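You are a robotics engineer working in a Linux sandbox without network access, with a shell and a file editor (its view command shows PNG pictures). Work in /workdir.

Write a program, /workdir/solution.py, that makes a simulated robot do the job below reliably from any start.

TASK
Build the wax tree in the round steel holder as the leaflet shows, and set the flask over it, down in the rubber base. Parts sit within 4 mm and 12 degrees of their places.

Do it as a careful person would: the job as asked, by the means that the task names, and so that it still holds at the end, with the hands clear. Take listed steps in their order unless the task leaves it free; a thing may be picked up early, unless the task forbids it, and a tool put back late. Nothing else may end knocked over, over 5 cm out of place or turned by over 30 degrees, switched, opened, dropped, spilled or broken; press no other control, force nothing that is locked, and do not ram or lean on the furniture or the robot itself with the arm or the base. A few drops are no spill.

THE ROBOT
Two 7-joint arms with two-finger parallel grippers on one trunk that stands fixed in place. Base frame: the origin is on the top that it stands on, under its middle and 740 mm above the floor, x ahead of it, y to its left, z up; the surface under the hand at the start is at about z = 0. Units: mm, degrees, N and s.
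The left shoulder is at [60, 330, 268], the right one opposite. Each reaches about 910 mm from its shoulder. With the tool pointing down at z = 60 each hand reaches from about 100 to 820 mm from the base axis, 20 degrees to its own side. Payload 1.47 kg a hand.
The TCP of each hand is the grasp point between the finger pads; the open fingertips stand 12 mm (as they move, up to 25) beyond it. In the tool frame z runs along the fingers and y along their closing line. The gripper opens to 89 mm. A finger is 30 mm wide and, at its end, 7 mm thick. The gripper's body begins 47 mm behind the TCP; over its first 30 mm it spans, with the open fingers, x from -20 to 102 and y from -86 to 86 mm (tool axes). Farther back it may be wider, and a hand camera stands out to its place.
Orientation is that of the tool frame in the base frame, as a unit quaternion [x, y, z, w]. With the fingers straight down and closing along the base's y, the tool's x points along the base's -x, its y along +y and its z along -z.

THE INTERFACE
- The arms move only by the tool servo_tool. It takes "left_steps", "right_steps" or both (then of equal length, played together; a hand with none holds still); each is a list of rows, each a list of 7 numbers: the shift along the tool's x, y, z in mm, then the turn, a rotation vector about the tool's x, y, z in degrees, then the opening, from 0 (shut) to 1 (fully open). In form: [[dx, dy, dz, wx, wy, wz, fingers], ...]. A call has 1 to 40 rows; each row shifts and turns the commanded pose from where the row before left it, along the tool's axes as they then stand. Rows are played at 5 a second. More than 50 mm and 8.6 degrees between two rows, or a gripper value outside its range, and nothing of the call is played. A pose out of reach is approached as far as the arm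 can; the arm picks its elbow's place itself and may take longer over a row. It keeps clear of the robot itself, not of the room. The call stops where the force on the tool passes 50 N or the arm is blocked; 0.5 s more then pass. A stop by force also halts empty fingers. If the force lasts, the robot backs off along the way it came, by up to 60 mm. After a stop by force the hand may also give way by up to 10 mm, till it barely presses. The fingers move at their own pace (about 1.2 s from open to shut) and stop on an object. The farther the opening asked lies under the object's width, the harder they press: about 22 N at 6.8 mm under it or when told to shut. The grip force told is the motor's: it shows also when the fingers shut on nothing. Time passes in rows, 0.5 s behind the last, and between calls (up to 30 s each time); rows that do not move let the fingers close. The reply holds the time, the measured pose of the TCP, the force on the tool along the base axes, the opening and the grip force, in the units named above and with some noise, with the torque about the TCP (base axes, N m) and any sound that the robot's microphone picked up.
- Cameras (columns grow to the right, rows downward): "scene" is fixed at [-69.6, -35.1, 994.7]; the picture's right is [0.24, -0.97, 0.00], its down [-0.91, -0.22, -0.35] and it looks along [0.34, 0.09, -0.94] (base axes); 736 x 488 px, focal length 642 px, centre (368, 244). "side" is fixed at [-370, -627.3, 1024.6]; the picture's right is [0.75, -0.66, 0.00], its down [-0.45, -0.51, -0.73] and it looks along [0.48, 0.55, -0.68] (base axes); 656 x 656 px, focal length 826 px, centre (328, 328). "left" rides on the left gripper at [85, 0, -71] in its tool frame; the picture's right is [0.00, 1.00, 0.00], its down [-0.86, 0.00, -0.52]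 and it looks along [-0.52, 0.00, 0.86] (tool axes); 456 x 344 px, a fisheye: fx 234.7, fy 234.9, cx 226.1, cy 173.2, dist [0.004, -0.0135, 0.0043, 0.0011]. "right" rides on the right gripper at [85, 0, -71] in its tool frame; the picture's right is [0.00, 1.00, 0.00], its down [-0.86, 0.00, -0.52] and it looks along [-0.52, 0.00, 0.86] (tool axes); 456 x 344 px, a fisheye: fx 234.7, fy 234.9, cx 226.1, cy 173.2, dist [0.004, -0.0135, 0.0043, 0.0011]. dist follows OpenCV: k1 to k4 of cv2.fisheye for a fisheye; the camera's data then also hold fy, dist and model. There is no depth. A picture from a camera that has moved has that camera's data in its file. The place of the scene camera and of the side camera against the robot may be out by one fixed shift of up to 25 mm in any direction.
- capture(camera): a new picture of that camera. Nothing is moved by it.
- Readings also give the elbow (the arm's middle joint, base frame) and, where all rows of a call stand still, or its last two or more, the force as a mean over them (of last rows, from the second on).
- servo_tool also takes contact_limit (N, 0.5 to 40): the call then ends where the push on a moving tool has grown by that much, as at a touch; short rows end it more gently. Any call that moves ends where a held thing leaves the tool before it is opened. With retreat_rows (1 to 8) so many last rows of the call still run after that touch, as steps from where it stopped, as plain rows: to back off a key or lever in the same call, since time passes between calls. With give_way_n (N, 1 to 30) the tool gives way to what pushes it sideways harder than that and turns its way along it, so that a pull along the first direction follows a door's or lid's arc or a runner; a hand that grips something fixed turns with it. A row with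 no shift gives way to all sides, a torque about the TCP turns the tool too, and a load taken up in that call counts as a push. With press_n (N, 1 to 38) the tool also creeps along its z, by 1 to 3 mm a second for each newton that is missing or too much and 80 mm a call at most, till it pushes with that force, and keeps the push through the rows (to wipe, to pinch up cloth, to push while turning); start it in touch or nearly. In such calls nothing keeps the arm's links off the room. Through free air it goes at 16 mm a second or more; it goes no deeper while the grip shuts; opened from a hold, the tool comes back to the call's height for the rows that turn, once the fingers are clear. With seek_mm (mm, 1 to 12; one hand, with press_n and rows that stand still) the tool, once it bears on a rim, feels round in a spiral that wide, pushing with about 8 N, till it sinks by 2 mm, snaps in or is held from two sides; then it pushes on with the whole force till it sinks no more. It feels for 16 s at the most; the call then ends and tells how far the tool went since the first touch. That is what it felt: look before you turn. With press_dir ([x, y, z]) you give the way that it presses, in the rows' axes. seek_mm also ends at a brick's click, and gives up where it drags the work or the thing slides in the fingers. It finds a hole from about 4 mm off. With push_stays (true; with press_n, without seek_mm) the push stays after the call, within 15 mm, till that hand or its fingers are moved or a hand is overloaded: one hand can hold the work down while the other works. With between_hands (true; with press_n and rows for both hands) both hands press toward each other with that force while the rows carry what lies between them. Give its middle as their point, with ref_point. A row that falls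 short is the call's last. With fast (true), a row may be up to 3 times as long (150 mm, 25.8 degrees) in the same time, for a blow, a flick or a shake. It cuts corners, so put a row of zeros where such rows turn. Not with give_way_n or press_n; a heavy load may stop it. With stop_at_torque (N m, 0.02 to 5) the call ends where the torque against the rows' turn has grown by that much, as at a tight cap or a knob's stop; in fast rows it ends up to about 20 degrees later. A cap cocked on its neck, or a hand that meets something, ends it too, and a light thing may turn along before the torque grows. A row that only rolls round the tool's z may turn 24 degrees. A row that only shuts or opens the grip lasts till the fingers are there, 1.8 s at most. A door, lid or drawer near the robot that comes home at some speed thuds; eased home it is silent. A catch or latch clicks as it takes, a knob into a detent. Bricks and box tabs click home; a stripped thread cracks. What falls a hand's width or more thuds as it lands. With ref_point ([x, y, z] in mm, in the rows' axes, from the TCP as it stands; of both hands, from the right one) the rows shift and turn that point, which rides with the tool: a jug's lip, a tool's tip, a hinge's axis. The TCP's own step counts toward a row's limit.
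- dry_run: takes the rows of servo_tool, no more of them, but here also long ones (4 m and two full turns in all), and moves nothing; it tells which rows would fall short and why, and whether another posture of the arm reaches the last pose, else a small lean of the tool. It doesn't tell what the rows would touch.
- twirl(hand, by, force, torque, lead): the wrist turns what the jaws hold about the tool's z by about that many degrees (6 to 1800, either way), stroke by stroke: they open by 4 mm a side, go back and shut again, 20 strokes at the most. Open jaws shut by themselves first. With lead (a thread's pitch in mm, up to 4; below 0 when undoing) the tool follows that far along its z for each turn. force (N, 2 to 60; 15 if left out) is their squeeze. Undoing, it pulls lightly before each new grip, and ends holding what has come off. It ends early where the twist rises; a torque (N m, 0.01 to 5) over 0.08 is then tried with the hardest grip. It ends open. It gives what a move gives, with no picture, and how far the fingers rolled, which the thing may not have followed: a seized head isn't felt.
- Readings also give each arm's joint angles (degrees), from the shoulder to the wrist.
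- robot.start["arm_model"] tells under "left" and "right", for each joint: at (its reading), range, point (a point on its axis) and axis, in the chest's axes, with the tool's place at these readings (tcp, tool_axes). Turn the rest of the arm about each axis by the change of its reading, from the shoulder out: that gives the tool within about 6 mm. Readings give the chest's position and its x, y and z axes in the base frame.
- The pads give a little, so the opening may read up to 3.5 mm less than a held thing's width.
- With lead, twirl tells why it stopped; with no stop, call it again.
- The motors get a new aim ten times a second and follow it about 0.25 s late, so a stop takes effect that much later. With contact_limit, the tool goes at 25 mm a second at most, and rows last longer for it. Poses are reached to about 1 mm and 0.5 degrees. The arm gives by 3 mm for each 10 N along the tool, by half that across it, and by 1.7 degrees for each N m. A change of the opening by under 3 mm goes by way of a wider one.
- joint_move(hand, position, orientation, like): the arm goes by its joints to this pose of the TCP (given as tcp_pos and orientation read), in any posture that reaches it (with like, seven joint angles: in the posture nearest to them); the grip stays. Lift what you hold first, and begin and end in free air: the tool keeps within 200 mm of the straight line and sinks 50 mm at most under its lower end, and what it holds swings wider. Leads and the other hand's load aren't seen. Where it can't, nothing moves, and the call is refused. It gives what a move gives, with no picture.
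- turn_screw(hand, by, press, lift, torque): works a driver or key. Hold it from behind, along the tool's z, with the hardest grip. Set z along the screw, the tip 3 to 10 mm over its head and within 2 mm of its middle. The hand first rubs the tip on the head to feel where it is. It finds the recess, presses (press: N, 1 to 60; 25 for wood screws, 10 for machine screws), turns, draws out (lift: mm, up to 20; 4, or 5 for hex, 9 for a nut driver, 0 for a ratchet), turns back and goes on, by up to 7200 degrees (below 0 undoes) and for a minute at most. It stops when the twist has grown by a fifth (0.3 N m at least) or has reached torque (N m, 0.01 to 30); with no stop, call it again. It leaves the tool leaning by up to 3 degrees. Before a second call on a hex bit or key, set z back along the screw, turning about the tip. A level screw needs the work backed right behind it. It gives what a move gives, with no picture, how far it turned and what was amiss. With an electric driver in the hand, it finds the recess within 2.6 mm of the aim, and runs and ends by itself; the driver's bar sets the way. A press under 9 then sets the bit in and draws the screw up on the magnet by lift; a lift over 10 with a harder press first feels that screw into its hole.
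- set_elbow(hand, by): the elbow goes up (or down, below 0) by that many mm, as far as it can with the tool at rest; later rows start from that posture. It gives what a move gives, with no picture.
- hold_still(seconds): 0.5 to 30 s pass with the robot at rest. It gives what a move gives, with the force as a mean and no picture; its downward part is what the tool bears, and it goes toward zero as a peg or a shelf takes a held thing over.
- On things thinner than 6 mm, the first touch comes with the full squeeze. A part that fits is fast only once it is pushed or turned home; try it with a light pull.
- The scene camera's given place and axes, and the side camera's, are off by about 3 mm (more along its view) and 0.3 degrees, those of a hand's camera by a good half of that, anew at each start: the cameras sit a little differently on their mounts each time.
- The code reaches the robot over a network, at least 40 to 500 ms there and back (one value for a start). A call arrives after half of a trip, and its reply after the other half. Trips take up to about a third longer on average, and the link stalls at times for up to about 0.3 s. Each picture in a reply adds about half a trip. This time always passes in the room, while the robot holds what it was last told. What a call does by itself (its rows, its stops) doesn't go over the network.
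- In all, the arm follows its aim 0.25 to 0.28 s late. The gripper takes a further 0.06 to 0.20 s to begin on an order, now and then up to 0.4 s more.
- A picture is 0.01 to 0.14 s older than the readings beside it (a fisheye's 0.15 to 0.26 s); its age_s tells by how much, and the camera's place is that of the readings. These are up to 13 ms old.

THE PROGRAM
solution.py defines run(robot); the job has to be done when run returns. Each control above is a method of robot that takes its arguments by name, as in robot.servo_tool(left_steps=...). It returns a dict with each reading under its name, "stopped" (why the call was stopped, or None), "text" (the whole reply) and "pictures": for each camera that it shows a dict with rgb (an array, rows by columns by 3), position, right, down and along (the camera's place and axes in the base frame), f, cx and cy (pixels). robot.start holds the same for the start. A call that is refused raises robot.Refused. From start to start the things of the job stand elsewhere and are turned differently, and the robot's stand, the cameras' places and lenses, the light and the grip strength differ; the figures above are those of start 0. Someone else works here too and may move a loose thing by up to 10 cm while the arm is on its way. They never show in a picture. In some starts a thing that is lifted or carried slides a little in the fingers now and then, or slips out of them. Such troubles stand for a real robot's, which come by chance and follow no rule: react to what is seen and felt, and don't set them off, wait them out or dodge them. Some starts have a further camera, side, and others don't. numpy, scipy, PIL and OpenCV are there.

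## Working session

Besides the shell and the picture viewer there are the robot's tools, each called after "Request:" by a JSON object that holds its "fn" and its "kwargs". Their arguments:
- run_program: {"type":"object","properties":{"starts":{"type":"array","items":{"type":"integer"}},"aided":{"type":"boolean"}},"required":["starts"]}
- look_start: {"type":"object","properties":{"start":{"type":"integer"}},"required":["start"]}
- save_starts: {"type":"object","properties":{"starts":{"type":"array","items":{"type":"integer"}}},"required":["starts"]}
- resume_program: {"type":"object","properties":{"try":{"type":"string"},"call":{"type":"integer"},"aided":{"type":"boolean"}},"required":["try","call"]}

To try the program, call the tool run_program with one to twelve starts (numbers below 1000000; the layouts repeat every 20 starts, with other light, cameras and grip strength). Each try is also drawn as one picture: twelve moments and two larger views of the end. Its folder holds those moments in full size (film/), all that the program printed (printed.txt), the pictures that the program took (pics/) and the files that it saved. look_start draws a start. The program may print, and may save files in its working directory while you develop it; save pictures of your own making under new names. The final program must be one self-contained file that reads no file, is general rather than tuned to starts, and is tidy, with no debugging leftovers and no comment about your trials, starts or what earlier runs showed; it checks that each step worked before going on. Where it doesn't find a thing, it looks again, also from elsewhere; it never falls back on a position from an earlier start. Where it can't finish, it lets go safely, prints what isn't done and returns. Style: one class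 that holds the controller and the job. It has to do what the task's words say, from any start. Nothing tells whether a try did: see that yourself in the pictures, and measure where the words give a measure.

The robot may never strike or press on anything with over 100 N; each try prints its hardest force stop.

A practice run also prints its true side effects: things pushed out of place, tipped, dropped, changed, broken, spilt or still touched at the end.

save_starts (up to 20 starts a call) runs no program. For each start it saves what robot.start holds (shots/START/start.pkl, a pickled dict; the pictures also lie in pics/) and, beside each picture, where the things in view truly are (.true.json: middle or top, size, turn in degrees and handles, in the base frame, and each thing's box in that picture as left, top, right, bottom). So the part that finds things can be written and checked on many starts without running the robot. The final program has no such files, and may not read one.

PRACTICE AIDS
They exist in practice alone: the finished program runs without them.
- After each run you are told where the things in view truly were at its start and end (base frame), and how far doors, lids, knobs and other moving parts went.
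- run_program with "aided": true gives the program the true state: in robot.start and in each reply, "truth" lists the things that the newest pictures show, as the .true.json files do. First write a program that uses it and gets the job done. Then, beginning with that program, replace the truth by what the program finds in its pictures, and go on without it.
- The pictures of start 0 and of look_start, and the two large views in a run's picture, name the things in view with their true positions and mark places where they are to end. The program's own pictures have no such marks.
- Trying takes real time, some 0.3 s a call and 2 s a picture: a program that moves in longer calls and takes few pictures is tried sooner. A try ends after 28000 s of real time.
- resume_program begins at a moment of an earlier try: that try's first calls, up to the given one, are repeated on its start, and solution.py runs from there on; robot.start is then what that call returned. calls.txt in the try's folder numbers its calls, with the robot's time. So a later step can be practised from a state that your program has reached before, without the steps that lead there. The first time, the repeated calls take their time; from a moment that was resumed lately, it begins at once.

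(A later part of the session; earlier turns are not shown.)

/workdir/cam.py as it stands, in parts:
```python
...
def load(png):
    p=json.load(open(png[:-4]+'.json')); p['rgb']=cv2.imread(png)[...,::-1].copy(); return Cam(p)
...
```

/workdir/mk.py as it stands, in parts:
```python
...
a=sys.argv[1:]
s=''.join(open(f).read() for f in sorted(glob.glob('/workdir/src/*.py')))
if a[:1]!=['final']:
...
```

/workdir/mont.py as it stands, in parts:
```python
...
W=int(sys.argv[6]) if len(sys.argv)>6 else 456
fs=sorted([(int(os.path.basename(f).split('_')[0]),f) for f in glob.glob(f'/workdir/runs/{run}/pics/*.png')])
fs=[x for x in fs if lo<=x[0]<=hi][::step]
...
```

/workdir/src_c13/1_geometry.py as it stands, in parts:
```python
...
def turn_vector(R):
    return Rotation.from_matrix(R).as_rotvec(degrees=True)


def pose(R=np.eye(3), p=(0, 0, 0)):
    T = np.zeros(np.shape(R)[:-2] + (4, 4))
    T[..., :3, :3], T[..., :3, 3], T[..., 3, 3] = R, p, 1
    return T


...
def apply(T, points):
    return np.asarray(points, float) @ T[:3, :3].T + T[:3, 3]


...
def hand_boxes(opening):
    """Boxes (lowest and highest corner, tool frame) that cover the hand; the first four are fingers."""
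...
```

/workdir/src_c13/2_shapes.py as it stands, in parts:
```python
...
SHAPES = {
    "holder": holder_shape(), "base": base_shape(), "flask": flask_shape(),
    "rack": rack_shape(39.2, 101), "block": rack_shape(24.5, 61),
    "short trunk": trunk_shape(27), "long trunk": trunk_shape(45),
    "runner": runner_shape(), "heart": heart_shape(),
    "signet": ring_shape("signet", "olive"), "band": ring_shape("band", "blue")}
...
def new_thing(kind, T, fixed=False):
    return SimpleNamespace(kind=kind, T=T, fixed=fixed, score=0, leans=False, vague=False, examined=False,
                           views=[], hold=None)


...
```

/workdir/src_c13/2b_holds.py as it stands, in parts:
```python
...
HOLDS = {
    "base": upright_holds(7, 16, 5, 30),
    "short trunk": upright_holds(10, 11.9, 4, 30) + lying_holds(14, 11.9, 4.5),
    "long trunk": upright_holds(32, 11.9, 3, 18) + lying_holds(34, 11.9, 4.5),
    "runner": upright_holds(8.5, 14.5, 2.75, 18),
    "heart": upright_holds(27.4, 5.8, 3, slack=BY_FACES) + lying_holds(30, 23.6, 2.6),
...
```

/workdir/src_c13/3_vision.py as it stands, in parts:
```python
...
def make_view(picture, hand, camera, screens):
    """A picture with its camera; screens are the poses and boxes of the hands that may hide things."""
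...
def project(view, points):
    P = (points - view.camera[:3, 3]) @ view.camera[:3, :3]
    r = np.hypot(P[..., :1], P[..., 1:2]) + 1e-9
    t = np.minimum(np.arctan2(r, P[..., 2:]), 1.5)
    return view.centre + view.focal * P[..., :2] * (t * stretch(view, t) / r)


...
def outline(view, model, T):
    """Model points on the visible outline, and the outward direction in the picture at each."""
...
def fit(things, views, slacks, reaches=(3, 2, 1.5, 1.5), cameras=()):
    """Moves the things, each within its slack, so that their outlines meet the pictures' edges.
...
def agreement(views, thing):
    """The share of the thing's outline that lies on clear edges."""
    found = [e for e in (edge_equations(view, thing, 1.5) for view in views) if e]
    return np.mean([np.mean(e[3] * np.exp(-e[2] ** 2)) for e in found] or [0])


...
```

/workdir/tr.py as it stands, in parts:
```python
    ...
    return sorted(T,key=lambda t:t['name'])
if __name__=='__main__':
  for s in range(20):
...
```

```bash
cd /workdir; cat src/3_vision.py | sed -n 1,300p
```

```text
# ---------------------------------------------------------------- pictures

# The colours of the things as ratios to the colour of the mat.
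COLOURS = {"red": (1.05, 0.35, 0.37), "purple": (0.76, 0.45, 0.95), "blue": (0.41, 0.72, 1.08),
           "olive": (0.56, 0.49, 0.37), "black": (0.43, 0.35, 0.41), "wood": (1.4, 0.95, 0.78)}
# Places of the cameras for an overview of the mat, with the hand's yaw and tilt.
STATIONS = {"right": [(370, -20, 330, 180, -10), (440, -70, 270, 180, -15), (440, -260, 270, 150, -15),
                      (290, -270, 270, 180, 0), (230, -130, 270, 180, 5)],
            "left": [(230, 110, 270, 180, 5), (300, 300, 270, 180, 5), (340, 400, 270, -140, -10),
                     (490, 380, 420, 180, -30), (440, 320, 270, -170, -15), (440, 120, 270, 180, -15),
                     (400, 200, 400, -150, -10)]}


def given_camera(picture):
    u, _, vt = np.linalg.svd(np.array([picture["right"], picture["down"], picture["along"]]).T)
    return pose(u @ vt, picture["position"])


def make_view(picture, hand, camera, screens):
    """A picture with its camera; screens are the poses and boxes of the hands that may hide things."""
    rgb = np.asarray(picture["rgb"], np.float32)
    smooth = cv2.GaussianBlur(rgb, (0, 0), 2)[::4, ::4].reshape(-1, 3)
    smooth = smooth[smooth.min(1) > 25]
    green = smooth[:, 1] ** 2 / (smooth[:, 0] * smooth[:, 2])
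    mat = np.median(smooth[green > np.percentile(green, 80)], axis=0)
    return SimpleNamespace(
        hand=hand, screens=screens, camera=camera, maps={}, open=None,
        focal=np.array([picture["f"], picture["fy"]]), dist=tuple(picture["dist"]),
        centre=np.array([picture["cx"], picture["cy"]]), colour=(rgb / mat).astype(np.float32))


def seen_from(view, T):
    """The same view in the frame to which T leads."""
    screens = [(T @ S, boxes) for S, boxes in view.screens]
    return SimpleNamespace(**vars(view) | {"camera": T @ view.camera, "screens": screens})


def behind(view, T, boxes):
    """The same view without what these boxes hide."""
    return SimpleNamespace(**vars(view) | {"screens": [*view.screens, (T, boxes)], "open": None})


def stretch(view, t):
    (k1, k2, k3, k4), s = view.dist, t * t
    return 1 + s * (k1 + s * (k2 + s * (k3 + s * k4)))


def project(view, points):
    P = (points - view.camera[:3, 3]) @ view.camera[:3, :3]
    r = np.hypot(P[..., :1], P[..., 1:2]) + 1e-9
    t = np.minimum(np.arctan2(r, P[..., 2:]), 1.5)
    return view.centre + view.focal * P[..., :2] * (t * stretch(view, t) / r)


def sight_lines(view, pixels):
    xy = (np.asarray(pixels, float) - view.centre) / view.focal
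    t = d = norm(xy, axis=-1, keepdims=True) + 1e-9
    for _ in range(5):
        t = d / stretch(view, t)
    return np.concatenate([xy / d * np.sin(t), np.cos(t)], -1) @ view.camera[:3, :3].T


def at_height(view, pixel, z):
    eye, line = view.camera[:3, 3], sight_lines(view, pixel)
    return eye + line * (z - eye[2]) / min(line[2], -0.05)


def sample(image, pixels, how=cv2.INTER_LINEAR):
    pixels = np.asarray(pixels, np.float32)
    return cv2.remap(image, pixels[..., 0], pixels[..., 1], how)


def hidden(eye, points, T, boxes):
    """Which points lie behind boxes that stand at T."""
    lines = T[:3, :3].T @ (points - eye).T + 1e-9
    low, high = (boxes - (eye - T[:3, 3]) @ T[:3, :3]).transpose(1, 2, 0)[..., None] / lines[:, None]
    enter, leave = np.minimum(low, high).max(0), np.maximum(low, high).min(0)
    return ((enter < leave) & (enter > 0) & (enter < 1)).any(0)


def in_sight(view, points, screens=()):
    """Which points lie inside the picture with nothing of the robot before them."""
    pixels = project(view, points)
    seen = ((pixels > 4) & (pixels < np.array(view.colour.shape[1::-1]) - 5)).all(1)
    seen &= norm(pixels - view.centre, axis=1) < 228
    for screen in (*view.screens, *screens):
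        seen &= ~hidden(view.camera[:3, 3], points, *screen)
    return seen


def open_area(view):
    """The pixels that show the table rather than a hand."""
    if view.open is None:
        height, width = view.colour.shape[:2]
        pixels = np.stack(np.meshgrid(np.arange(2, width, 4), np.arange(2, height, 4)), -1)
        lines = sight_lines(view, pixels.reshape(-1, 2))
        far = view.camera[:3, 3] + lines * view.camera[2, 3] / np.maximum(-lines[:, 2:], 0.2)
        seen = in_sight(view, far).reshape(pixels.shape[:2]).astype(np.uint8)
        view.open = cv2.resize(cv2.erode(seen, np.ones((3, 3))), (width, height)) > 0
    return view.open


def silhouette(model, pixels, margin):
    """The model's area in four times the picture's fineness, its corner, and the hulls' borders."""
    corner = np.floor(pixels.min(0)) - margin
    width, height = (np.ceil(pixels.max(0)) + margin + 1 - corner).astype(int)
    mask, borders = np.zeros((4 * height, 4 * width), np.uint8), []
    fine = np.round(((pixels - corner) * 4 + 1.5) * 16).astype(np.int32)
    for hull in model.hulls:
        borders.append(hull[cv2.convexHull(fine[hull], returnPoints=False)[:, 0]])
        cv2.fillConvexPoly(mask, fine[borders[-1]], 1, cv2.LINE_8, 4)
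    return mask, corner, borders


def outline(view, model, T):
    """Model points on the visible outline, and the outward direction in the picture at each."""
    pixels = project(view, apply(T, model.points))
    mask, corner, borders = silhouette(model, pixels, 4)
    a = np.concatenate(borders + model.rims)
    b = np.concatenate([np.append(k[1:], k[0]) for k in borders + model.rims])
    sides = pixels[b] - pixels[a]
    lengths = norm(sides, axis=1) + 1e-9
    way = np.concatenate([[0], np.cumsum(lengths)])
    stops = np.arange(0.75, way[-1], 1.5)
    k = np.searchsorted(way, stops) - 1
    share = ((stops - way[k]) / lengths[k])[:, None]
    normals = sides[k, ::-1] * [1, -1] / lengths[k, None]
    outer = np.ones(len(k), bool)
    for out in (0.6, 2):
        probe = (pixels[a[k]] + sides[k] * share + out * normals - corner) * 4 + 2
        outer &= mask[probe[:, 1].astype(int), probe[:, 0].astype(int)] == 0
    outer |= k >= sum(map(len, borders))
    points = (model.points[a[k]] * (1 - share) + model.points[b[k]] * share)[outer]
    seen = in_sight(view, apply(T, points))
    return points[seen], normals[outer][seen]


def edge_offsets(view, pixels, normals, reach, colour):
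    """How far along each normal the picture shows the thing's edge, and how clearly."""
    s = np.arange(-reach - 2, reach + 2.1, 0.5)
    profiles = sample(view.colour, pixels[:, None] + s[:, None] * normals[:, None], cv2.INTER_CUBIC)
    slopes = 2 * gaussian_filter1d(profiles, 1.2, axis=1, order=1)
    if colour in COLOURS:
        contrast = profiles[:, -4:].mean(1) - COLOURS[colour]
        slope = np.einsum("nsc,nc->ns", slopes, contrast) / (norm(contrast, axis=1)[:, None] + 0.15)
    elif colour == "steel" and reach >= 3:
        # Bare metal has many edges of light; only its border with the mat is one of hue.
        green = np.log(profiles.clip(0.05)) @ [-0.5, 1, -0.5]
        slope = 4 * gaussian_filter1d(green, 1.6, axis=1, order=1)
    else:
        slope = norm(slopes, axis=2)
    k = (slope * np.exp(-0.5 * (s / reach) ** 2))[:, 4:-4].argmax(1) + 4
    rows = np.arange(len(k))
    for _ in range(2):
        k += (slope[rows, k + 1] > slope[rows, k]).astype(int) - (slope[rows, k - 1] > slope[rows, k])
    before, peak, after = slope[rows, k - 1], slope[rows, k], slope[rows, k + 1]
    bend = np.minimum(before - 2 * peak + after, -1e-6)
    return s[k] + 0.5 * np.clip(0.5 * (before - after) / bend, -1, 1), np.clip(peak / 0.1, 0, 1) ** 2


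def edge_equations(view, thing, reach):
    """Linear equations for a shift and turn of the thing and of the camera, from its edges."""
    model = SHAPES[thing.kind]
    points, normals = outline(view, model, thing.T)
    if len(points) < 12:
        return None
    P = apply(thing.T, points)
    pixels = project(view, P)
    offsets, weights = edge_offsets(view, pixels, normals, reach, model.colour)
    G = ((project(view, P + 0.1 * np.eye(3)[:, None]) - pixels) * normals).sum(2).T / 0.1
    by_thing = np.hstack([G, np.radians(np.cross(P - apply(thing.T, model.middle), G))])
    G, P = G @ view.camera[:3, :3], apply(inv(view.camera), P)
    return by_thing, -np.hstack([G, np.radians(np.cross(P, G))]), offsets, weights


def fit(things, views, slacks, reaches=(3, 2, 1.5, 1.5), cameras=()):
    """Moves the things, each within its slack, so that their outlines meet the pictures' edges.

    The mounts of the named cameras are fitted too; their corrections are returned.
    """
    slack = np.concatenate([*slacks, *[[1.5] * 3 + [0.2] * 3] * len(cameras)])
    moved, mounts = np.zeros(len(slack)), {hand: np.eye(4) for hand in cameras}
    for reach in reaches:
        blocks = []
        for (k, thing), view in itertools.product(enumerate(things), views):
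            equations = edge_equations(view, thing, reach)
            if equations:
                J = np.zeros((len(equations[2]), len(slack) // 6, 6))
                J[:, k] = equations[0]
                if view.hand in cameras:
                    J[:, len(things) + cameras.index(view.hand)] = equations[1]
                blocks.append((J.reshape(len(J), -1), *equations[2:]))
        if not blocks:
            break
        J, offsets, weights = map(np.concatenate, zip(*blocks))
        step = np.zeros(len(slack))
        for _ in range(4):
            w = weights / (1 + ((offsets - J @ step) / (reach / 3)) ** 2) / (reach / 2) ** 2
            step = np.linalg.solve(J.T * w @ J + np.diag(slack ** -2.0),
                                   J.T @ (w * offsets) - moved / slack ** 2)
        moved += step
        steps = step.reshape(-1, 2, 3)
        for thing, (shift, spin) in zip(things, steps):
            middle = apply(thing.T, SHAPES[thing.kind].middle)
            thing.T = pose(turn(spin), middle + shift) @ shifted(thing.T, -middle)
        for hand, (shift, spin) in zip(cameras, steps[len(things):]):
            mounts[hand] = mounts[hand] @ pose(turn(spin), shift)
            for view in views:
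                if view.hand == hand:
                    view.camera = view.camera @ pose(turn(spin), shift)
    return mounts


def agreement(views, thing):
    """The share of the thing's outline that lies on clear edges."""
    found = [e for e in (edge_equations(view, thing, 1.5) for view in views) if e]
    return np.mean([np.mean(e[3] * np.exp(-e[2] ** 2)) for e in found] or [0])


def best_fit(kind, starts, views, slack):
    """The pose that the views give a thing; the later starting poses serve where the first fits badly."""
    trials = []
    for T in starts:
        trial = new_thing(kind, T)
        fit([trial], views, [slack], (4, 3, 2, 1.5, 1.5))
        trials.append((agreement(views, trial) - 0.1 * bool(trials), trial.T))
        if trials[0][0] > 0.5:
            break
    return max(trials, key=lambda trial: trial[0])[1]


def turns_of(thing):
    """Starting poses for a fit: a runner may have spun on its axis."""
    return [thing.T @ pose(rz(a)) for a in (0, 12, -12, 24, -24, 36)[:6 if thing.kind == "runner" else 1]]


def stands_out(image):
    """How far each pixel lies above its surroundings."""
    return cv2.morphologyEx(cv2.GaussianBlur(image, (0, 0), 0.5), cv2.MORPH_TOPHAT, np.ones((19, 19)))


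def region(mask, least, margin):
    """The solid parts of a mask, with a margin round them."""
    return cv2.dilate(cv2.erode(mask.astype(np.uint8), np.ones((least, least))), np.ones((margin, margin))) > 0


def olive_map(green, blue, yellow, pink):
    """The signets differ little from the mat, so they are told from each background in its own way."""
    wood = region((yellow > 0.25) & (pink > 0.12) & (green > -1.5), 3, 9)
    rubber = region((abs(yellow) < 0.07) & (pink > 0.13) & (green < -0.6) & (green > -1.6), 5, 35)
    on_mat = [(stands_out(np.maximum(yellow, -0.02)) - 0.025) / 0.07, (stands_out(-blue) - 0.05) / 0.2,
              (0.3 - 0.24 * wood - pink) / 0.06, (green + 2.1) / 0.4]
    on_wood = [(stands_out(-pink) - 0.05) / 0.06, (yellow - 0.22) / 0.08, (0.2 - pink) / 0.04, wood]
    lit = [(yellow - 0.13) / 0.06, (0.09 - pink) / 0.04, (green + 0.6) / 0.2]
    on_rubber = np.minimum((yellow - 0.06) / 0.08, (0.14 - 0.06 * wood * (green > -0.5) - pink) / 0.06)
    return np.where(rubber, on_rubber, np.max([np.min(test, axis=0) for test in (on_mat, on_wood, lit)], axis=0))


def colour_map(view, colour):
    """For each pixel how far it shows the colour, from 0 to 1."""
    if not view.maps:
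        red, green, blue = cv2.split(np.log(cv2.GaussianBlur(view.colour, (0, 0), 0.6) + 0.06))
        yellow = 0.585 * (red - green) - 0.81 * (blue - green)
        pink = 0.81 * (red - green) + 0.585 * (blue - green)
        neutral = (0.2 - abs(yellow)) / 0.08
        tests = {
            "olive": [olive_map(green, blue, yellow, pink)],
            "red": [(pink - 0.28) / 0.2, yellow / 0.15, (red + 1.8) / 0.3],
            "purple": [(pink - 0.28) / 0.2, -yellow / 0.1, (blue + 1.6) / 0.3],
            "blue": [(-yellow - 0.1) / 0.2, (0.3 - pink) / 0.2, (blue + 1.6) / 0.3],
            "wood": [(yellow - 0.15) / 0.1, (pink - 0.03) / 0.08, (0.45 - pink) / 0.1],
            "black": [(pink - 0.03) / 0.1, (-0.2 - green) / 0.2, (0.4 - pink) / 0.1],
            "steel": [np.maximum(pink - 0.1, blue / 3 - 0.15) / 0.08, neutral, (green + 0.6) / 0.3],
            "grey": [pink / 0.06, neutral, (0.2 - green) / 0.3]}
        view.maps.update({name: np.min(test, axis=0).clip(0, 1).astype(np.float32) for name, test in tests.items()})
    return view.maps[colour]


def find_circles(views, radius, z):
    """The likeliest centres of a level circle of edges."""
    grid = np.stack(np.meshgrid(np.arange(-20.0, 700, 2.5), np.arange(-480.0, 600, 2.5), [z]), -1)[:, :, 0]
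    dy, dx = np.mgrid[-30:31, -30:31] * 2.5
    ring = np.exp(-0.5 * ((np.hypot(dx, dy) - radius) / 2.5) ** 2)
    ring, twice = ring / ring.sum(), 2 * np.arctan2(dy, dx)
    sums = np.zeros((3, *grid.shape[:2]))
    for view in views:
        pixels = project(view, grid)
        image = cv2.GaussianBlur(sample(np.log(view.colour + 0.1), pixels), (0, 0), 0.8)
        valid = sample(open_area(view).astype(np.float32), pixels) > 0.99
        valid &= norm(grid - view.camera[:3, 3], axis=2) < 2.5 * (view.camera[2, 3] - z)
        gy, gx = np.gradient(image, axis=(0, 1))
        xx, xy, yy = (np.einsum("ijc,ijc->ij", a, b) for a, b in ((gx, gx), (gx, gy), (gy, gy)))
        sums += valid * np.array([xx - yy, 2 * xy, xx + yy + 0.003]) / (xx + yy + 0.003)
    votes = cv2.filter2D(sums[0], -1, ring * np.cos(twice)) + cv2.filter2D(sums[1], -1, ring * np.sin(twice))
    votes /= cv2.filter2D(sums[2], -1, ring) + 0.7
    peaks = (votes == cv2.dilate(votes, np.ones((15, 15)))) & (votes > 0.1)
    return grid[peaks][np.argsort(-votes[peaks])[:5]] * [1, 1, 0]


def likeness(view, kind, T, search=1):
```

```bash
cd /workdir; cat src/4_motion.py; cat dev_head.py | head -90
```

```text
# ---------------------------------------------------------------- the robot at work

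# Raised where a step did not work out; the job then looks again and tries once more.
Setback = RuntimeError


class WaxTreeJob:
    """Keeps a model of the things on the mat, checks it against the hand cameras, and fills seat after seat."""

    # ------------------------------------------------------------ state and readings

    def __init__(self, robot):
        self.robot = robot
        self.readings = robot.start
        self.aim = {hand: self.tool(hand) for hand in HANDS}
        self.jaws = {hand: min(self.opening(hand), 89) for hand in HANDS}
        self.load, self.trail = {hand: None for hand in HANDS}, {hand: [] for hand in HANDS}
        self.mount = {hand: inv(self.tool(hand)) @ given_camera(robot.start["pictures"][hand])
                      for hand in HANDS}
        self.things, self.tree, self.holes, self.lost = [], {}, [], {}
        self.failed, self.awkward, self.vain_searches, self.shaken = [], [], 0, False
        self.holder, self.leaflet = np.array([290.0, -20, 0]), 183
        self.random = np.random.default_rng(0)
        self.furnish(None)

    def tool(self, hand):
        R = Rotation.from_quat(self.readings[hand + "_orientation"]).as_matrix()
        return pose(R, self.readings[hand + "_tcp_pos"])

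    def joints(self, hand):
        return np.array(self.readings[hand + "_joint angles"], float)

    def opening(self, hand):
        return self.readings[hand + "_gripper_width"]

    # ------------------------------------------------------------ free room

    def furnish(self, holder):
        """Sets up what stands fixed; until the holder is found, at its nearest possible place."""
        x, y = (225, -85) if holder is None else holder[:2]
        self.walls = np.array([x + 400, y + 553])
        slope = np.linspace(0, 1, 36)[:, None] * [165, 0, 262]
        edge = np.outer(np.arange(y - 760, y + (400 if holder is None else 245), 9.0), Y)
        leaflets = (edge[:, None] + slope).reshape(-1, 3) + (x + self.leaflet) * X
        side = 50 if holder is None else y
        neighbour = box_skin((x - 150, side - 560, 0), (x + 190, side - 345, 85), 10)
        mast = [turned_skin([(52, 0), (52, 100)], 6), box_skin(*MAST_PLATE[0], 6),
                turned_skin([(26, 120), (26, 900)], 20), box_skin((-300, 0, 120), (-40, 0, 900), 45)]
        feet = [turned_skin([(65, 0), (65, 14), (50, 14)], 6) + SHOULDER * [1, side, 0] for side in (1, -1)]
        self.fixed = np.concatenate([leaflets, neighbour, *mast, *feet])
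        self.survey_room()

    def room_without(self, thing):
        return np.concatenate([self.fixed, *(skin_of(t) for t in self.things if t is not thing)])

    def survey_room(self):
        """Gathers the points that the arms must keep clear of."""
        self.room = self.room_without(None)
        self.tall = cKDTree(self.room[self.room[:, 2] > 48])

    def wall_gaps(self, centres):
        """The spare room to the walls. Near its own foot an arm dodges by itself, and so needs more."""
        gaps = ((self.walls - centres[:, LINK > 0, :2]).min(2) - WALL_RADIUS[LINK > 0]).min(1)
        foot = norm(centres[:, LINK == 0, None] - centres[:, None, LINK > 2], axis=3) - RADIUS[LINK > 2]
        return gaps - 8 - np.maximum(0, 60 + RADIUS[LINK == 0] - foot.min(2)).max(1)

    def arm_gaps(self, hand, q, other, opening):
        """The spare room of an arm in each posture, with the other arm in the given one."""
        C = forward(hand, q)[1]
        arm = (LINK > 0) & (LINK < 6)
        room = self.tall.query(C[:, arm], distance_upper_bound=120)[0]
        room = np.minimum(room, C[:, arm, 2] - 45) - RADIUS[arm]
        bounded = [C[:, LINK > 4, 0].min(1) + 170, C[:, ELBOW, 0] + 110, 590 - C[:, FINGERS, 2].max(1)]
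        i, j = np.nonzero((LINK - LINK[:, None] > 2) & (LINK[:, None] < 4))
        itself = norm(C[:, i] - C[:, j], axis=2) - RADIUS[i] - RADIUS[j] - 6 * (LINK[i] > 0) * (LINK[j] == 6)
        itself -= FINGERS[j] * max(0, 0.65 * (opening - 28))
        D = forward(OTHER[hand], other)[1][0]
        apart = norm(C[:, 5:, None] - D, axis=3) - RADIUS[5:, None] - RADIUS - 30 * (LINK > 0)
        return np.min([room.min(1) - 8, self.wall_gaps(C), *bounded, itself.min(1), apart.min((1, 2))], axis=0)

    @staticmethod
    def hand_gaps(T, boxes, points):
        """The spare room of boxes that ride on a tool pose, against points and the table."""
        tips = apply(T, corners(boxes))
        low, high = tips.min((0, 1)) - 25, tips.max((0, 1)) + 25
        near = points[((points > low) & (points < high)).all(1)]
        return np.minimum(box_gaps(boxes, apply(inv(T), near)), tips[..., 2].min(1))

    def postures(self, hand, T, opening):
        """The free postures for a tool pose and what each costs, the best first."""
        q = inverse(hand, T)
        cost = 0.1 * (np.maximum(0, abs(q - EASY) - EASY_SPAN) ** 2).sum(1)
        cost += 0.1 * np.maximum(0, abs(q[:, 0] + q[:, 2]) - 115) ** 2
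        cost += abs(q) @ [0.1, 0, 0.2, 0, 0.3, 0, 0] + 0.3 * abs(q - self.joints(hand)).max(1)
        q, cost = q[cost < 400], cost[cost < 400]
        if not len(q):
            return q, cost
        gap = self.arm_gaps(hand, q, PARKED, opening)
        cost += 3 * np.maximum(0, 25 - gap) + 0.3 * max(0, MIRROR[hand][1, 1] * T[1, 3] - 120)
        cost += 4 * np.maximum(0, 22 - self.wall_gaps(forward(hand, q)[1]))
        order = [k for k in np.argsort(cost) if gap[k] > 0]
        return q[order], cost[order]

    @staticmethod
    def posture_near(hand, T, like):
        q = inverse(hand, T, spare=2)
        if len(q):
            best = q[norm(q - like, axis=1).argmin()]
            return best if abs(best - like).max() < 45 else None
        return None

    # ------------------------------------------------------------ long moves

    def carried_boxes(self, hand):
        boxes, load = hand_boxes(self.opening(hand)), self.load[hand]
        if load is None:
            return boxes
        return np.concatenate([boxes, bounds(skin_of(load))])

    def spare_room(self, hand, q):
        """For each posture in turn: the room above things not yet seen, for the arm, and for the hand."""
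        boxes, tools = self.carried_boxes(hand), forward(hand, q)[0]
        floor = 150 if "flask" in self.missing() else 60
        above = (tools[:, 2, :3] @ corners(boxes).reshape(-1, 3).T).min(1) + tools[:, 2, 3] - floor
        gaps = self.arm_gaps(hand, q, self.joints(OTHER[hand]), self.opening(hand))
        for T, height, gap in zip(tools, above, gaps):
            yield height, gap, self.hand_gaps(T, boxes, self.room).min() - 20

    def advance_to(self, hand, a, b, ends):
        """The farthest free posture on the straight way from a to b; less room is asked near the ends."""
        length = norm(np.diff(forward(hand, np.linspace(a, b, 9))[1], axis=0), axis=2).max(1).sum()
        q = np.linspace(a, b, int(length / 18) + 3)
        away = norm(forward(hand, q)[1][:, None, LINK == 6] - ends.centres[:, LINK == 6], axis=3).max(2)
        asked = np.minimum(0, (ends.gaps + away[..., None] / 10 - 2).min(1))
        for k, gaps in enumerate(self.spare_room(hand, q)):
            if (gaps < asked[k]).any():
                return q[max(0, k - 2)]
        return b

    def waypoints(self, hand, trees):
        """Postures for two trees to grow towards in turn: over their roots first, then at random."""
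        roots = [tree[0][0] for tree in trees]
        for lift, root in itertools.product((45, 110, 190), roots):
            yield self.posture_near(hand, shifted(forward(hand, root)[0][0], lift * Z), root)
        for q in (PARKED, *self.trail[hand][-3:]):
            yield from (q, q)
        for tree in 250 * trees:
            mixed = np.choose(self.random.integers(3, size=7), [*roots, PARKED])
            centre = tree[self.random.integers(len(tree))][-1] if self.random.random() < 0.6 else mixed
            yield np.clip(self.random.normal(centre, self.random.uniform(8, 35)), LOW + 5, HIGH - 5)

    def route(self, hand, goal):
        """Postures that lead freely from the present one to the goal, or None."""
        both = np.array([self.joints(hand), goal])
        ends = SimpleNamespace(centres=forward(hand, both)[1], gaps=np.array(list(self.spare_room(hand, both))))

        def grow(tree, target):
            branch = min(tree, key=lambda way: norm(way[-1] - target))
            q = self.advance_to(hand, branch[-1], target, ends)
            if q is target or abs(q - branch[-1]).max() > 2:
                tree.append([*branch, q])
                return q
            return None

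        trees = [[both[0]]], [[goal]]
        for k, target in enumerate(itertools.chain([both[0]], self.waypoints(hand, trees))):
            reached = None if target is None else grow(trees[1 - k % 2], target)
            if reached is not None and grow(trees[k % 2], reached) is reached:
                return self.shortened(hand, trees[0][-1] + trees[1][-1][-2::-1], ends)
        return None

    def shortened(self, hand, way, ends):
        """The postures of a way without the first and those that can be passed by."""
        if len(way) == 1:
            return []
        for k in range(len(way) - 1, 0, -1):
            if k == 1 or self.advance_to(hand, way[0], way[k], ends) is way[k]:
                return [way[k], *self.shortened(hand, way[k:], ends)]

    def follow_route(self, hand, way):
        if way is None:
            raise Setback(f"there is no free way for the {hand} arm")
        for q in way:
            self.trail[hand].append(self.joints(hand))
            self.swing(hand, self.joints(hand), q)

    def swing(self, hand, a, b):
        """One leg by the joints, halved until it is short and nearly straight and the robot accepts it."""
        T, C = forward(hand, np.linspace(a, b, 13))
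        P, longest = T[:, :3, 3], 80 if self.wall_gaps(C).min() > 25 else 30
        bow = norm(P - np.linspace(P[0], P[-1], 13), axis=1).max()
        if bow < 50 and abs(a - b).max() < longest and P[:, 2].min() > min(P[0, 2], P[-1, 2]) - 35:
            with contextlib.suppress(self.robot.Refused):
                self.readings = self.robot.joint_move(
                    hand=hand, position=P[-1].tolist(), like=b.tolist(),
                    orientation=Rotation.from_matrix(T[-1, :3, :3]).as_quat().tolist())
                self.aim[hand] = self.tool(hand) if self.readings["stopped"] else T[-1]
                if self.readings["stopped"]:
                    raise Setback(f"the {hand} arm was stopped on its way")
                if norm(forward(hand, self.joints(hand))[1][0, ELBOW] - C[-1, ELBOW]) > 30:
                    raise Setback(f"the {hand} arm took another posture")
                return
        if abs(a - b).max() > 16:
            self.swing(hand, a, (a + b) / 2)
            self.swing(hand, (a + b) / 2, b)
        elif self.slide(hand, T[-1]) or not alike(self.tool(hand), T[-1], 5, 3):
            raise Setback(f"the {hand} arm refused a move")

    def travel(self, hand, goal, then=()):
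        """Goes to a posture. The other arm makes way for it and for the postures to follow."""
        other = OTHER[hand]
        room = self.arm_gaps(hand, np.array([goal, *then]), self.joints(other), 0).min()
        way = self.route(hand, goal) if room > 0 or self.is_parked(other) else None
        if way is None and not self.is_parked(other):
            self.park(other)
            way = self.route(hand, goal)
        try:
            self.follow_route(hand, way)
        except Setback:
            self.failed.append((hand, forward(hand, [goal, *then][-1])[0][0]))
            raise

    def is_parked(self, hand):
        return abs(self.joints(hand) - PARKED).max() < 3

    def park(self, hand):
        if not self.is_parked(hand):
            self.follow_route(hand, self.route(hand, PARKED))

    # ------------------------------------------------------------ short moves

    def rows(self, hand, start, T, step):
        spin, shift = turn_vector(start[:3, :3].T @ T[:3, :3]), T[:3, 3] - start[:3, 3]
        n = int(min(36, max(1, np.ceil(norm(shift) / step), np.ceil(norm(spin) / 8))))
        return [[*((start[:3, :3] @ turn(spin * k / n)).T @ shift / n).tolist(),
                 *(spin / n).tolist(), float(self.jaws[hand] / 89)] for k in range(n)]

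    def slide(self, hand, T, step=20, still=0, **options):
        """A straight move; tells whether it was stopped."""
        rows = self.rows(hand, self.aim[hand], T, step)
        rows += [[0] * 6 + rows[-1][6:]] * still
        self.readings = self.robot.servo_tool(**{hand + "_steps": rows}, **options)
        stopped = bool(self.readings["stopped"])
        astray = norm(self.tool(hand)[:3, 3] - T[:3, 3]) > 3
        self.aim[hand] = self.tool(hand) if stopped or astray else T
        return stopped

    def steer(self, hand, T, point):
        """A careful straight move, corrected for where a point of the tool frame has come to be."""
        if self.slide(hand, T, step=10, contact_limit=4):
            return True
        for _ in range(3):
            error = apply(T, point) - apply(self.tool(hand), point)
            if norm(error[:2]) > 0.6:
                self.slide(hand, shifted(self.aim[hand], error * [0.5, 0.5, 0]))
        return False

    def press(self, hand, force, shift, **options):
        """Keeps a push straight down while the hand shifts or feels round."""
        start = self.aim[hand]
        rows = self.rows(hand, start, shifted(start, shift), 3)
        self.readings = self.robot.servo_tool(**{hand + "_steps": rows + [[0] * 6 + rows[-1][6:]] * 4}, **options,
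                                              press_n=force, press_dir=(-start[2, :3]).tolist())
        self.aim[hand] = self.tool(hand)

    def set_jaws(self, hand, opening, still=1):
        self.jaws[hand] = float(np.clip(opening, 0, 89))
        self.slide(hand, self.aim[hand], still=still)


import pickle,builtins,traceback,base64,time as _time,copy as _copy
np.set_printoptions(precision=1,suppress=True,linewidth=220)
_log=open('log.txt','w')
def log(*a): builtins.print(*a,file=_log,flush=True)
class Tap:
    """development only: logs every call and keeps the pictures with the truth"""
    def __init__(s,r): s._r=r;s.Refused=r.Refused;s.start=r.start;s.n=0;s.t=0;s.truth=None;s.extra=None;s.job=None
    def __getattr__(s,name):
        def call(**kw):
            cpu=_time.process_time()-vars(s).get('cpu',0);t0=s.t
            try: o=getattr(s._r,name)(**kw)
            except s.Refused as e: log('   !REFUSED',name,str(e)[:18],kw.get('hand',''),np.round(kw.get('position',0)),np.round(kw.get('like',0),1));raise
            s.n+=1;s.t=o.get('time_s',s.t)
            if name=='joint_move' and 'q' in vars(s):
                d=abs(np.array(o[kw['hand']+'_joint angles'])-s.q[kw['hand']]).max();log('   JM %.0f %.1f cpu %.1f'%(d,s.t-t0,cpu))
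            if 'left_joint angles' in o: s.q={h:np.array(o[h+'_joint angles']) for h in HANDS}
            if 'leant' in o.get('text',''): log('   !LEANT #%d'%s.n,[l for l in o['text'].split('\n') if 'leant' in l])
            if name=='capture':
                t=o.get('truth');s.truth=t['things'] if isinstance(t,dict) else t
                pickle.dump(dict(o,truth=s.truth,extra=s.extra() if s.extra else None),open('cap%04d.pkl'%s.n,'wb'))
                log('   #%d capture'%s.n,kw['camera'])
            elif name=='dry_run':
                if 'short' in o['text']: log('   !dry',o['text'][:300])
            elif name!='hold_still':
                h=kw.get('hand') or ('left' if 'left_steps' in kw else 'right')
                snd=[l for l in o['text'].split('\n') if 'sound' in l or 'heard' in l or 'short' in l]
                st=o['stopped'] or '';st='TOUCH' if 'as much as was asked' in st else st[:160]
                log('   #%d %.0fs %s %s'%(s.n,s.t,name[:5],h[0]),np.array(o[h+'_tcp_pos']),'F',np.array(o[h+'_wrist_force']),'w',o[h+'_gripper_width'],(str(np.array(o[h+'_joint angles']).round().astype(int))+(' !DEV like %s'%np.array(kw['like']).round().astype(int) if abs(np.array(kw['like'])-o[h+'_joint angles']).max()>15 else '')) if name[0]=='j' else 'L%s'%kw.get('contact_limit',''),_wall(s,h,o),st,snd or '')
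            s.cpu=_time.process_time()
            return o
        return call
def _wall(s,h,o):
    if h!='left' or not s.job: return ''
    q=np.array(o['left_joint angles']);g=(s.job.walls[1]-forward(h,q)[1][0,LINK>0,1]-WALL_RADIUS[LINK>0]).min()
    return '' if g>25 else ('wall %.0f'%g if g>3 else '!WALL %.0f %s'%(g,q.round()))
def _bare(t):
    return None if t is None else SimpleNamespace(**{**vars(t),'views':[],'examined':False})
def _state(j):
    th=[_bare(t) for t in j.things];ix={id(t):k for k,t in enumerate(j.things)}
    return dict(things=th,tree={n:th[ix[id(t)]] for n,t in j.tree.items() if id(t) in ix},load={h:_bare(l) for h,l in j.load.items()},aim=j.aim,jaws=j.jaws,mount=j.mount,holder=j.holder,holes=j.holes,trail={h:t[-4:] for h,t in j.trail.items()},failed=j.failed,lost=j.lost,awkward=j.awkward,leaflet=j.leaflet,readings={k:v for k,v in j.readings.items() if k not in('pictures','truth')})
def _d(t): return '%s%s y%.0f t%.0f s%.2f%s'%(t.kind,middle_of(t).round(1),heading(t.T[:,0]),angle(t.T[:3,2],Z),t.score,'L'*t.leans)
def _hook(name,before=None,after=None):
    f=getattr(WaxTreeJob,name)
    def g(j,*a,**k):
        c=before(j,*a) if before else None
        r=f(j,*a,**k)
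        if after: after(j,r,c,*a)
        return r
    setattr(WaxTreeJob,name,g)
_adv=WaxTreeJob.advance
def _advance(j,seat):
    pickle.dump(_state(j),open('state%04d.pkl'%j.robot.n,'wb'))
    try: return _adv(j,seat)
    except Exception as e: log('SETBACK #%d'%j.robot.n,seat.name,e,'' if type(e) is Setback else 'CRASH'+traceback.format_exc());raise
WaxTreeJob.advance=_advance
_hook('fill',lambda j,s:(s.name not in j.tree) and log('== %s #%d %.0fs'%(s.name,j.robot.n,j.robot.t)))
_hook('survey',None,lambda j,r,c:log('SURVEY missing',j.missing(),'\n  '+'\n  '.join(_d(t) for t in j.things)))
_hook('calibrate',lambda j,v:dict(j.mount),lambda j,r,c,v:log('CALIB',r,[(h,(inv(c[h])@j.mount[h])[:3,3].round(2),turn_vector((inv(c[h])@j.mount[h])[:3,:3]).round(2)) for h in HANDS],j.holder))
_hook('pick',lambda j,m:log('PICK #%d'%j.robot.n,m.hand,_d(m.thing),'tilt %.0f cost %.0f'%(angle((m.thing.T@inv(m.hold.grip))[:3,2],-Z),m.way.cost),'hold',m.hold.cost,'seat' if m.goal.seat else 'rack' if m.goal.depth else 'aside'),lambda j,r,c,m:log(' got w %.1f (%.1f)'%(j.load[m.hand].width,m.hold.width),_d(m.thing)))
def _g(j,r,c,h,v):
    l=j.load[h];log(' GAUGE #%d'%j.robot.n,len(v),l.kind,'agree %.2f'%agreement(v,new_thing(l.kind,r)),'dfoot',(r-l.T)[:3,3].round(1),'drot',turn_vector(r[:3,:3]@l.T[:3,:3].T).round(1))
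_hook('gauge',None,_g)
_hook('stance',None,lambda j,r,c,n,*v:log(' LEAN #%d %s %.1f edges %.2f'%(j.robot.n,n,*r)))
_hook('find_holes',None,lambda j,r,c:log('HOLES',*[apply(inv(j.all_of('rack')[0].T),h)[:2].round(1) for h in j.holes]))
_hook('refit',lambda j,n,*v:j.tree[n].T,lambda j,r,c,n,*v:log(' REFIT #%d'%j.robot.n,n,(j.tree[n].T-c)[:2,3].round(1),'yaw %.1f -> %.1f'%(heading(c[:,0]),heading(j.tree[n].T[:,0])),'agree %.2f'%agreement([j.unhidden(u,j.tree[n],j.tree.values()) for u in v],j.tree[n])))
def _i(j,h,g): j._goal=g;log(' INSERT #%d'%j.robot.n,g.seat.name if g.seat else 'rack',h,'yaw %.0f'%heading(g.T[:,0]),'lean %.0f'%angle(j.tool(h)[:3,2],-Z))
_hook('insert',_i)
_hook('set_down',lambda j,h,g:setattr(j,'_goal',g))
_hook('let_go',lambda j,h:log(' LETGO foot',j.foot(h),'off',(j.foot(h)-j._goal.T[:3,3]).round(1) if hasattr(j,'_goal') else ''))
_hook('square_up',lambda j,s:log(' TURN #%d'%j.robot.n,s.name,'%.1f'%j.yaw_error(s,j.tree[s.name].T)))
_hook('search',lambda j,*p:j.missing() and log('SEARCH #%d'%j.robot.n,j.missing(),*p),lambda j,r,c,*p:j.missing() and log(' still missing',j.missing()))
_hook('examine',lambda j,t:log('EXAMINE #%d'%j.robot.n,_d(t)),lambda j,r,c,t:log('  ->',[_d(u) for u in j.things if norm(middle_of(u)-middle_of(t))<30]))
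_hook('follow_rack',None,lambda j,r,c,*a:log(' RACKSHIFT',r))
_hook('confirm',lambda j,s,V:log(' CONFIRM #%d'%j.robot.n,s.name,['%.2f'%likeness(v,s.kind,j.tree[s.name].T,4)[0] for v in V]))
_hook('review',lambda j:set(j.tree),lambda j,r,c:log('REVIEW #%d'%j.robot.n,c==set(j.tree),c-set(j.tree) or '',[(s.name,round(j.yaw_error(s,j.tree[s.name].T))) for s in j.top_seats() if s.yaw is not None]))
def _ts(j,r,c,*a):
    now={id(t) for t in j.things};was={id(t) for t in c}
    if len(was)>2:
        for t in c:
            if id(t) not in now: log(' -lost #%d'%j.robot.n,_d(t))
        for t in j.things:
            if id(t) not in was: log(' +new #%d'%j.robot.n,_d(t))
_hook('take_stock',lambda j,*a:list(j.things),_ts)
_hook('drag',lambda j,m:log('DRAG #%d'%j.robot.n,m.hand,_d(m.thing),m.shift,'tilt %.0f'%angle((m.thing.T@inv(m.hold.grip))[:3,2],-Z)))
_hook('press',None,lambda j,r,c,h,*a:log(' SEEK #%d'%j.robot.n,(j.foot(h)-j._goal.T[:3,3]).round(1) if j.load[h] else '',[l[:150] for l in j.readings['text'].split('\n') if not l.startswith(('left_','right_','chest','time'))][:2]))
STATE=None;UNTIL=None;SHAKEN=True
def run(robot):
    r=Tap(robot)
    if STATE:
```

```bash
cd /workdir; sed -n 90,130p dev_head.py; cat > t100.py <<'E'
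import sys,glob,json,os,importlib.util
exec(''.join(open(f).read() for f in sorted(glob.glob('/workdir/src/*.py'))))
np.set_printoptions(precision=1,suppress=True,linewidth=200)
def pic(f):
    d=json.load(open(f[:-4]+'.json'));d['rgb']=cv2.imread(f)[...,::-1];return d
def pics(run): return sorted([(int(os.path.basename(f).split('_')[0]),f) for f in glob.glob(f'/workdir/runs/{run}/pics/*.png')])
MOUNT=pose(np.array([[0,1,0],[-0.8552,0,-0.5184],[-0.5184,0,0.8552]]).T,[85,0,-71])
if __name__=='__main__':
  ims=[]
  for run in sorted(os.path.basename(r) for r in glob.glob('/workdir/runs/040_*')):
    for n,f in pics(run)[-(30 if '513' in run else 7):]:
        v=make_view(pic(f),'left',MOUNT,[(pose(),hand_boxes(4)[:9])])
        for g in HOLDS['flask'][:2]:
            t=new_thing('flask',g.grip)
            fit([t],[v],[[3,1,3,3,6,0.01]],(12,9,6,4,3,2,1.5))
            a=agreement([v],t)
            if a>0.36:
                print(run,n,'agree %.2f'%a,'dfoot',(t.T-g.grip)[:3,3],'dtop',apply(t.T,130*Z)-apply(g.grip,130*Z),'rot',turn_vector(t.T[:3,:3]@g.grip[:3,:3].T))
                im=cv2.imread(f)
                for T,c in((g.grip,(0,0,255)),(t.T,(0,255,255))):
                    P,_=outline(v,SHAPES['flask'],T)
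                    for p in project(v,apply(T,P))[::3]: im[int(p[1]+.5),int(p[0]+.5)]=c
                cv2.putText(im,'%s %d'%(run[-3:],n),(3,14),0,0.5,(0,255,255),1);ims.append(im)
  while len(ims)%4: ims.append(ims[0]*0)
  cv2.imwrite('v/m.png',np.vstack([np.hstack(ims[i:i+4]) for i in range(0,len(ims),4)]))
E
python t100.py
```

```text
    if STATE:
        n,st=STATE;st=pickle.loads(base64.b64decode(st));r.n=n
        r.start=dict(st['readings'],pictures={h:dict(right=X,down=Y,along=Z,position=0*X) for h in HANDS})
    j=WaxTreeJob(r);r.job=j;r.extra=lambda:_state(j)
    if STATE:
        vars(j).update(st);[vars(t).setdefault(k,False) for t in j.things for k in('vague','examined')];j.furnish(j.holder);j.shaken=SHAKEN;j.survey=j.recover
    if UNTIL:
        global STAGES
        full=[len(g) for g in STAGES];STAGES=[g for g in ([x for x in g if any(x is y for y in SEATS[:UNTIL])] for g in STAGES) if g]
    try: j.work()
    except Exception: log('CRASH',traceback.format_exc());builtins.print('CRASH')
    log('END %.0fs #%d'%(r.t,r.n),'cpu %.0f'%_time.process_time())
_hook('unseat',lambda j:log('UNSEAT #%d'%j.robot.n,[s.name for s in SEATS if s.name in j.tree][-1]))

def _guard(name):
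    f=getattr(WaxTreeJob,name)
    def g(j,*a):
        try: return f(j,*a)
        except Exception as e:
            log('SETBACK in',name,e,'' if type(e) is Setback else 'CRASH'+traceback.format_exc());raise
    setattr(WaxTreeJob,name,g)
for _n in ('recover','survey','build'): _guard(_n)
040_start502 1099 agree 0.74 dfoot [ 0.4 -3.4 -1. ] dtop [ 0.6 -1.7 -1. ] rot [ 0.8 -0.1  0. ]
040_start504 1343 agree 0.76 dfoot [-1.7 -0.2  0.4] dtop [-1.2 -1.8  0.4] rot [-0.7 -0.2  0. ]
040_start504 1356 agree 0.39 dfoot [ 0.5 -0.1  6.3] dtop [-3.5 -1.3  6.4] rot [-0.5  1.7  0. ]
040_start506 1282 agree 0.64 dfoot [ 1.4  0.4 -2. ] dtop [ 0.3  0.6 -2. ] rot [0.1 0.5 0. ]
040_start508 990 agree 0.68 dfoot [-2.2  0.3  3.4] dtop [-2.4  0.5  3.4] rot [0.1 0.1 0. ]
040_start511 1292 agree 0.74 dfoot [-1.2 -4.   3.2] dtop [-1.3 -1.7  3.2] rot [1. 0. 0.]
040_start513 1207 agree 0.75 dfoot [-1.1 -3.6  5.7] dtop [-2.2 -1.3  5.8] rot [1.  0.5 0. ]
040_start513 1220 agree 0.73 dfoot [-0.8 -3.7  5.7] dtop [-2.2 -1.4  5.7] rot [1.  0.6 0. ]
040_start513 1245 agree 0.77 dfoot [-0.9 -3.9  8.4] dtop [-2.2 -1.3  8.5] rot [1.1 0.5 0. ]
040_start513 1320 agree 0.75 dfoot [-0.8 -3.8  7.5] dtop [-2.2 -1.4  7.5] rot [1.1 0.6 0. ]
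040_start513 1366 agree 0.78 dfoot [-1.1 -3.4  0.8] dtop [-2.  -1.3  0.8] rot [0.9 0.4 0. ]
040_start514 1220 agree 0.74 dfoot [0.3 0.8 0.1] dtop [-1.2 -0.3  0.1] rot [-0.5  0.7 -0. ]
040_start515 1124 agree 0.80 dfoot [-0.2  0.2  3. ] dtop [-1.4 -1.   3. ] rot [-0.5  0.5 -0. ]
040_start517 1274 agree 0.76 dfoot [-0.1 -4.7  4. ] dtop [-0.4 -1.9  4.1] rot [1.2 0.1 0. ]
```

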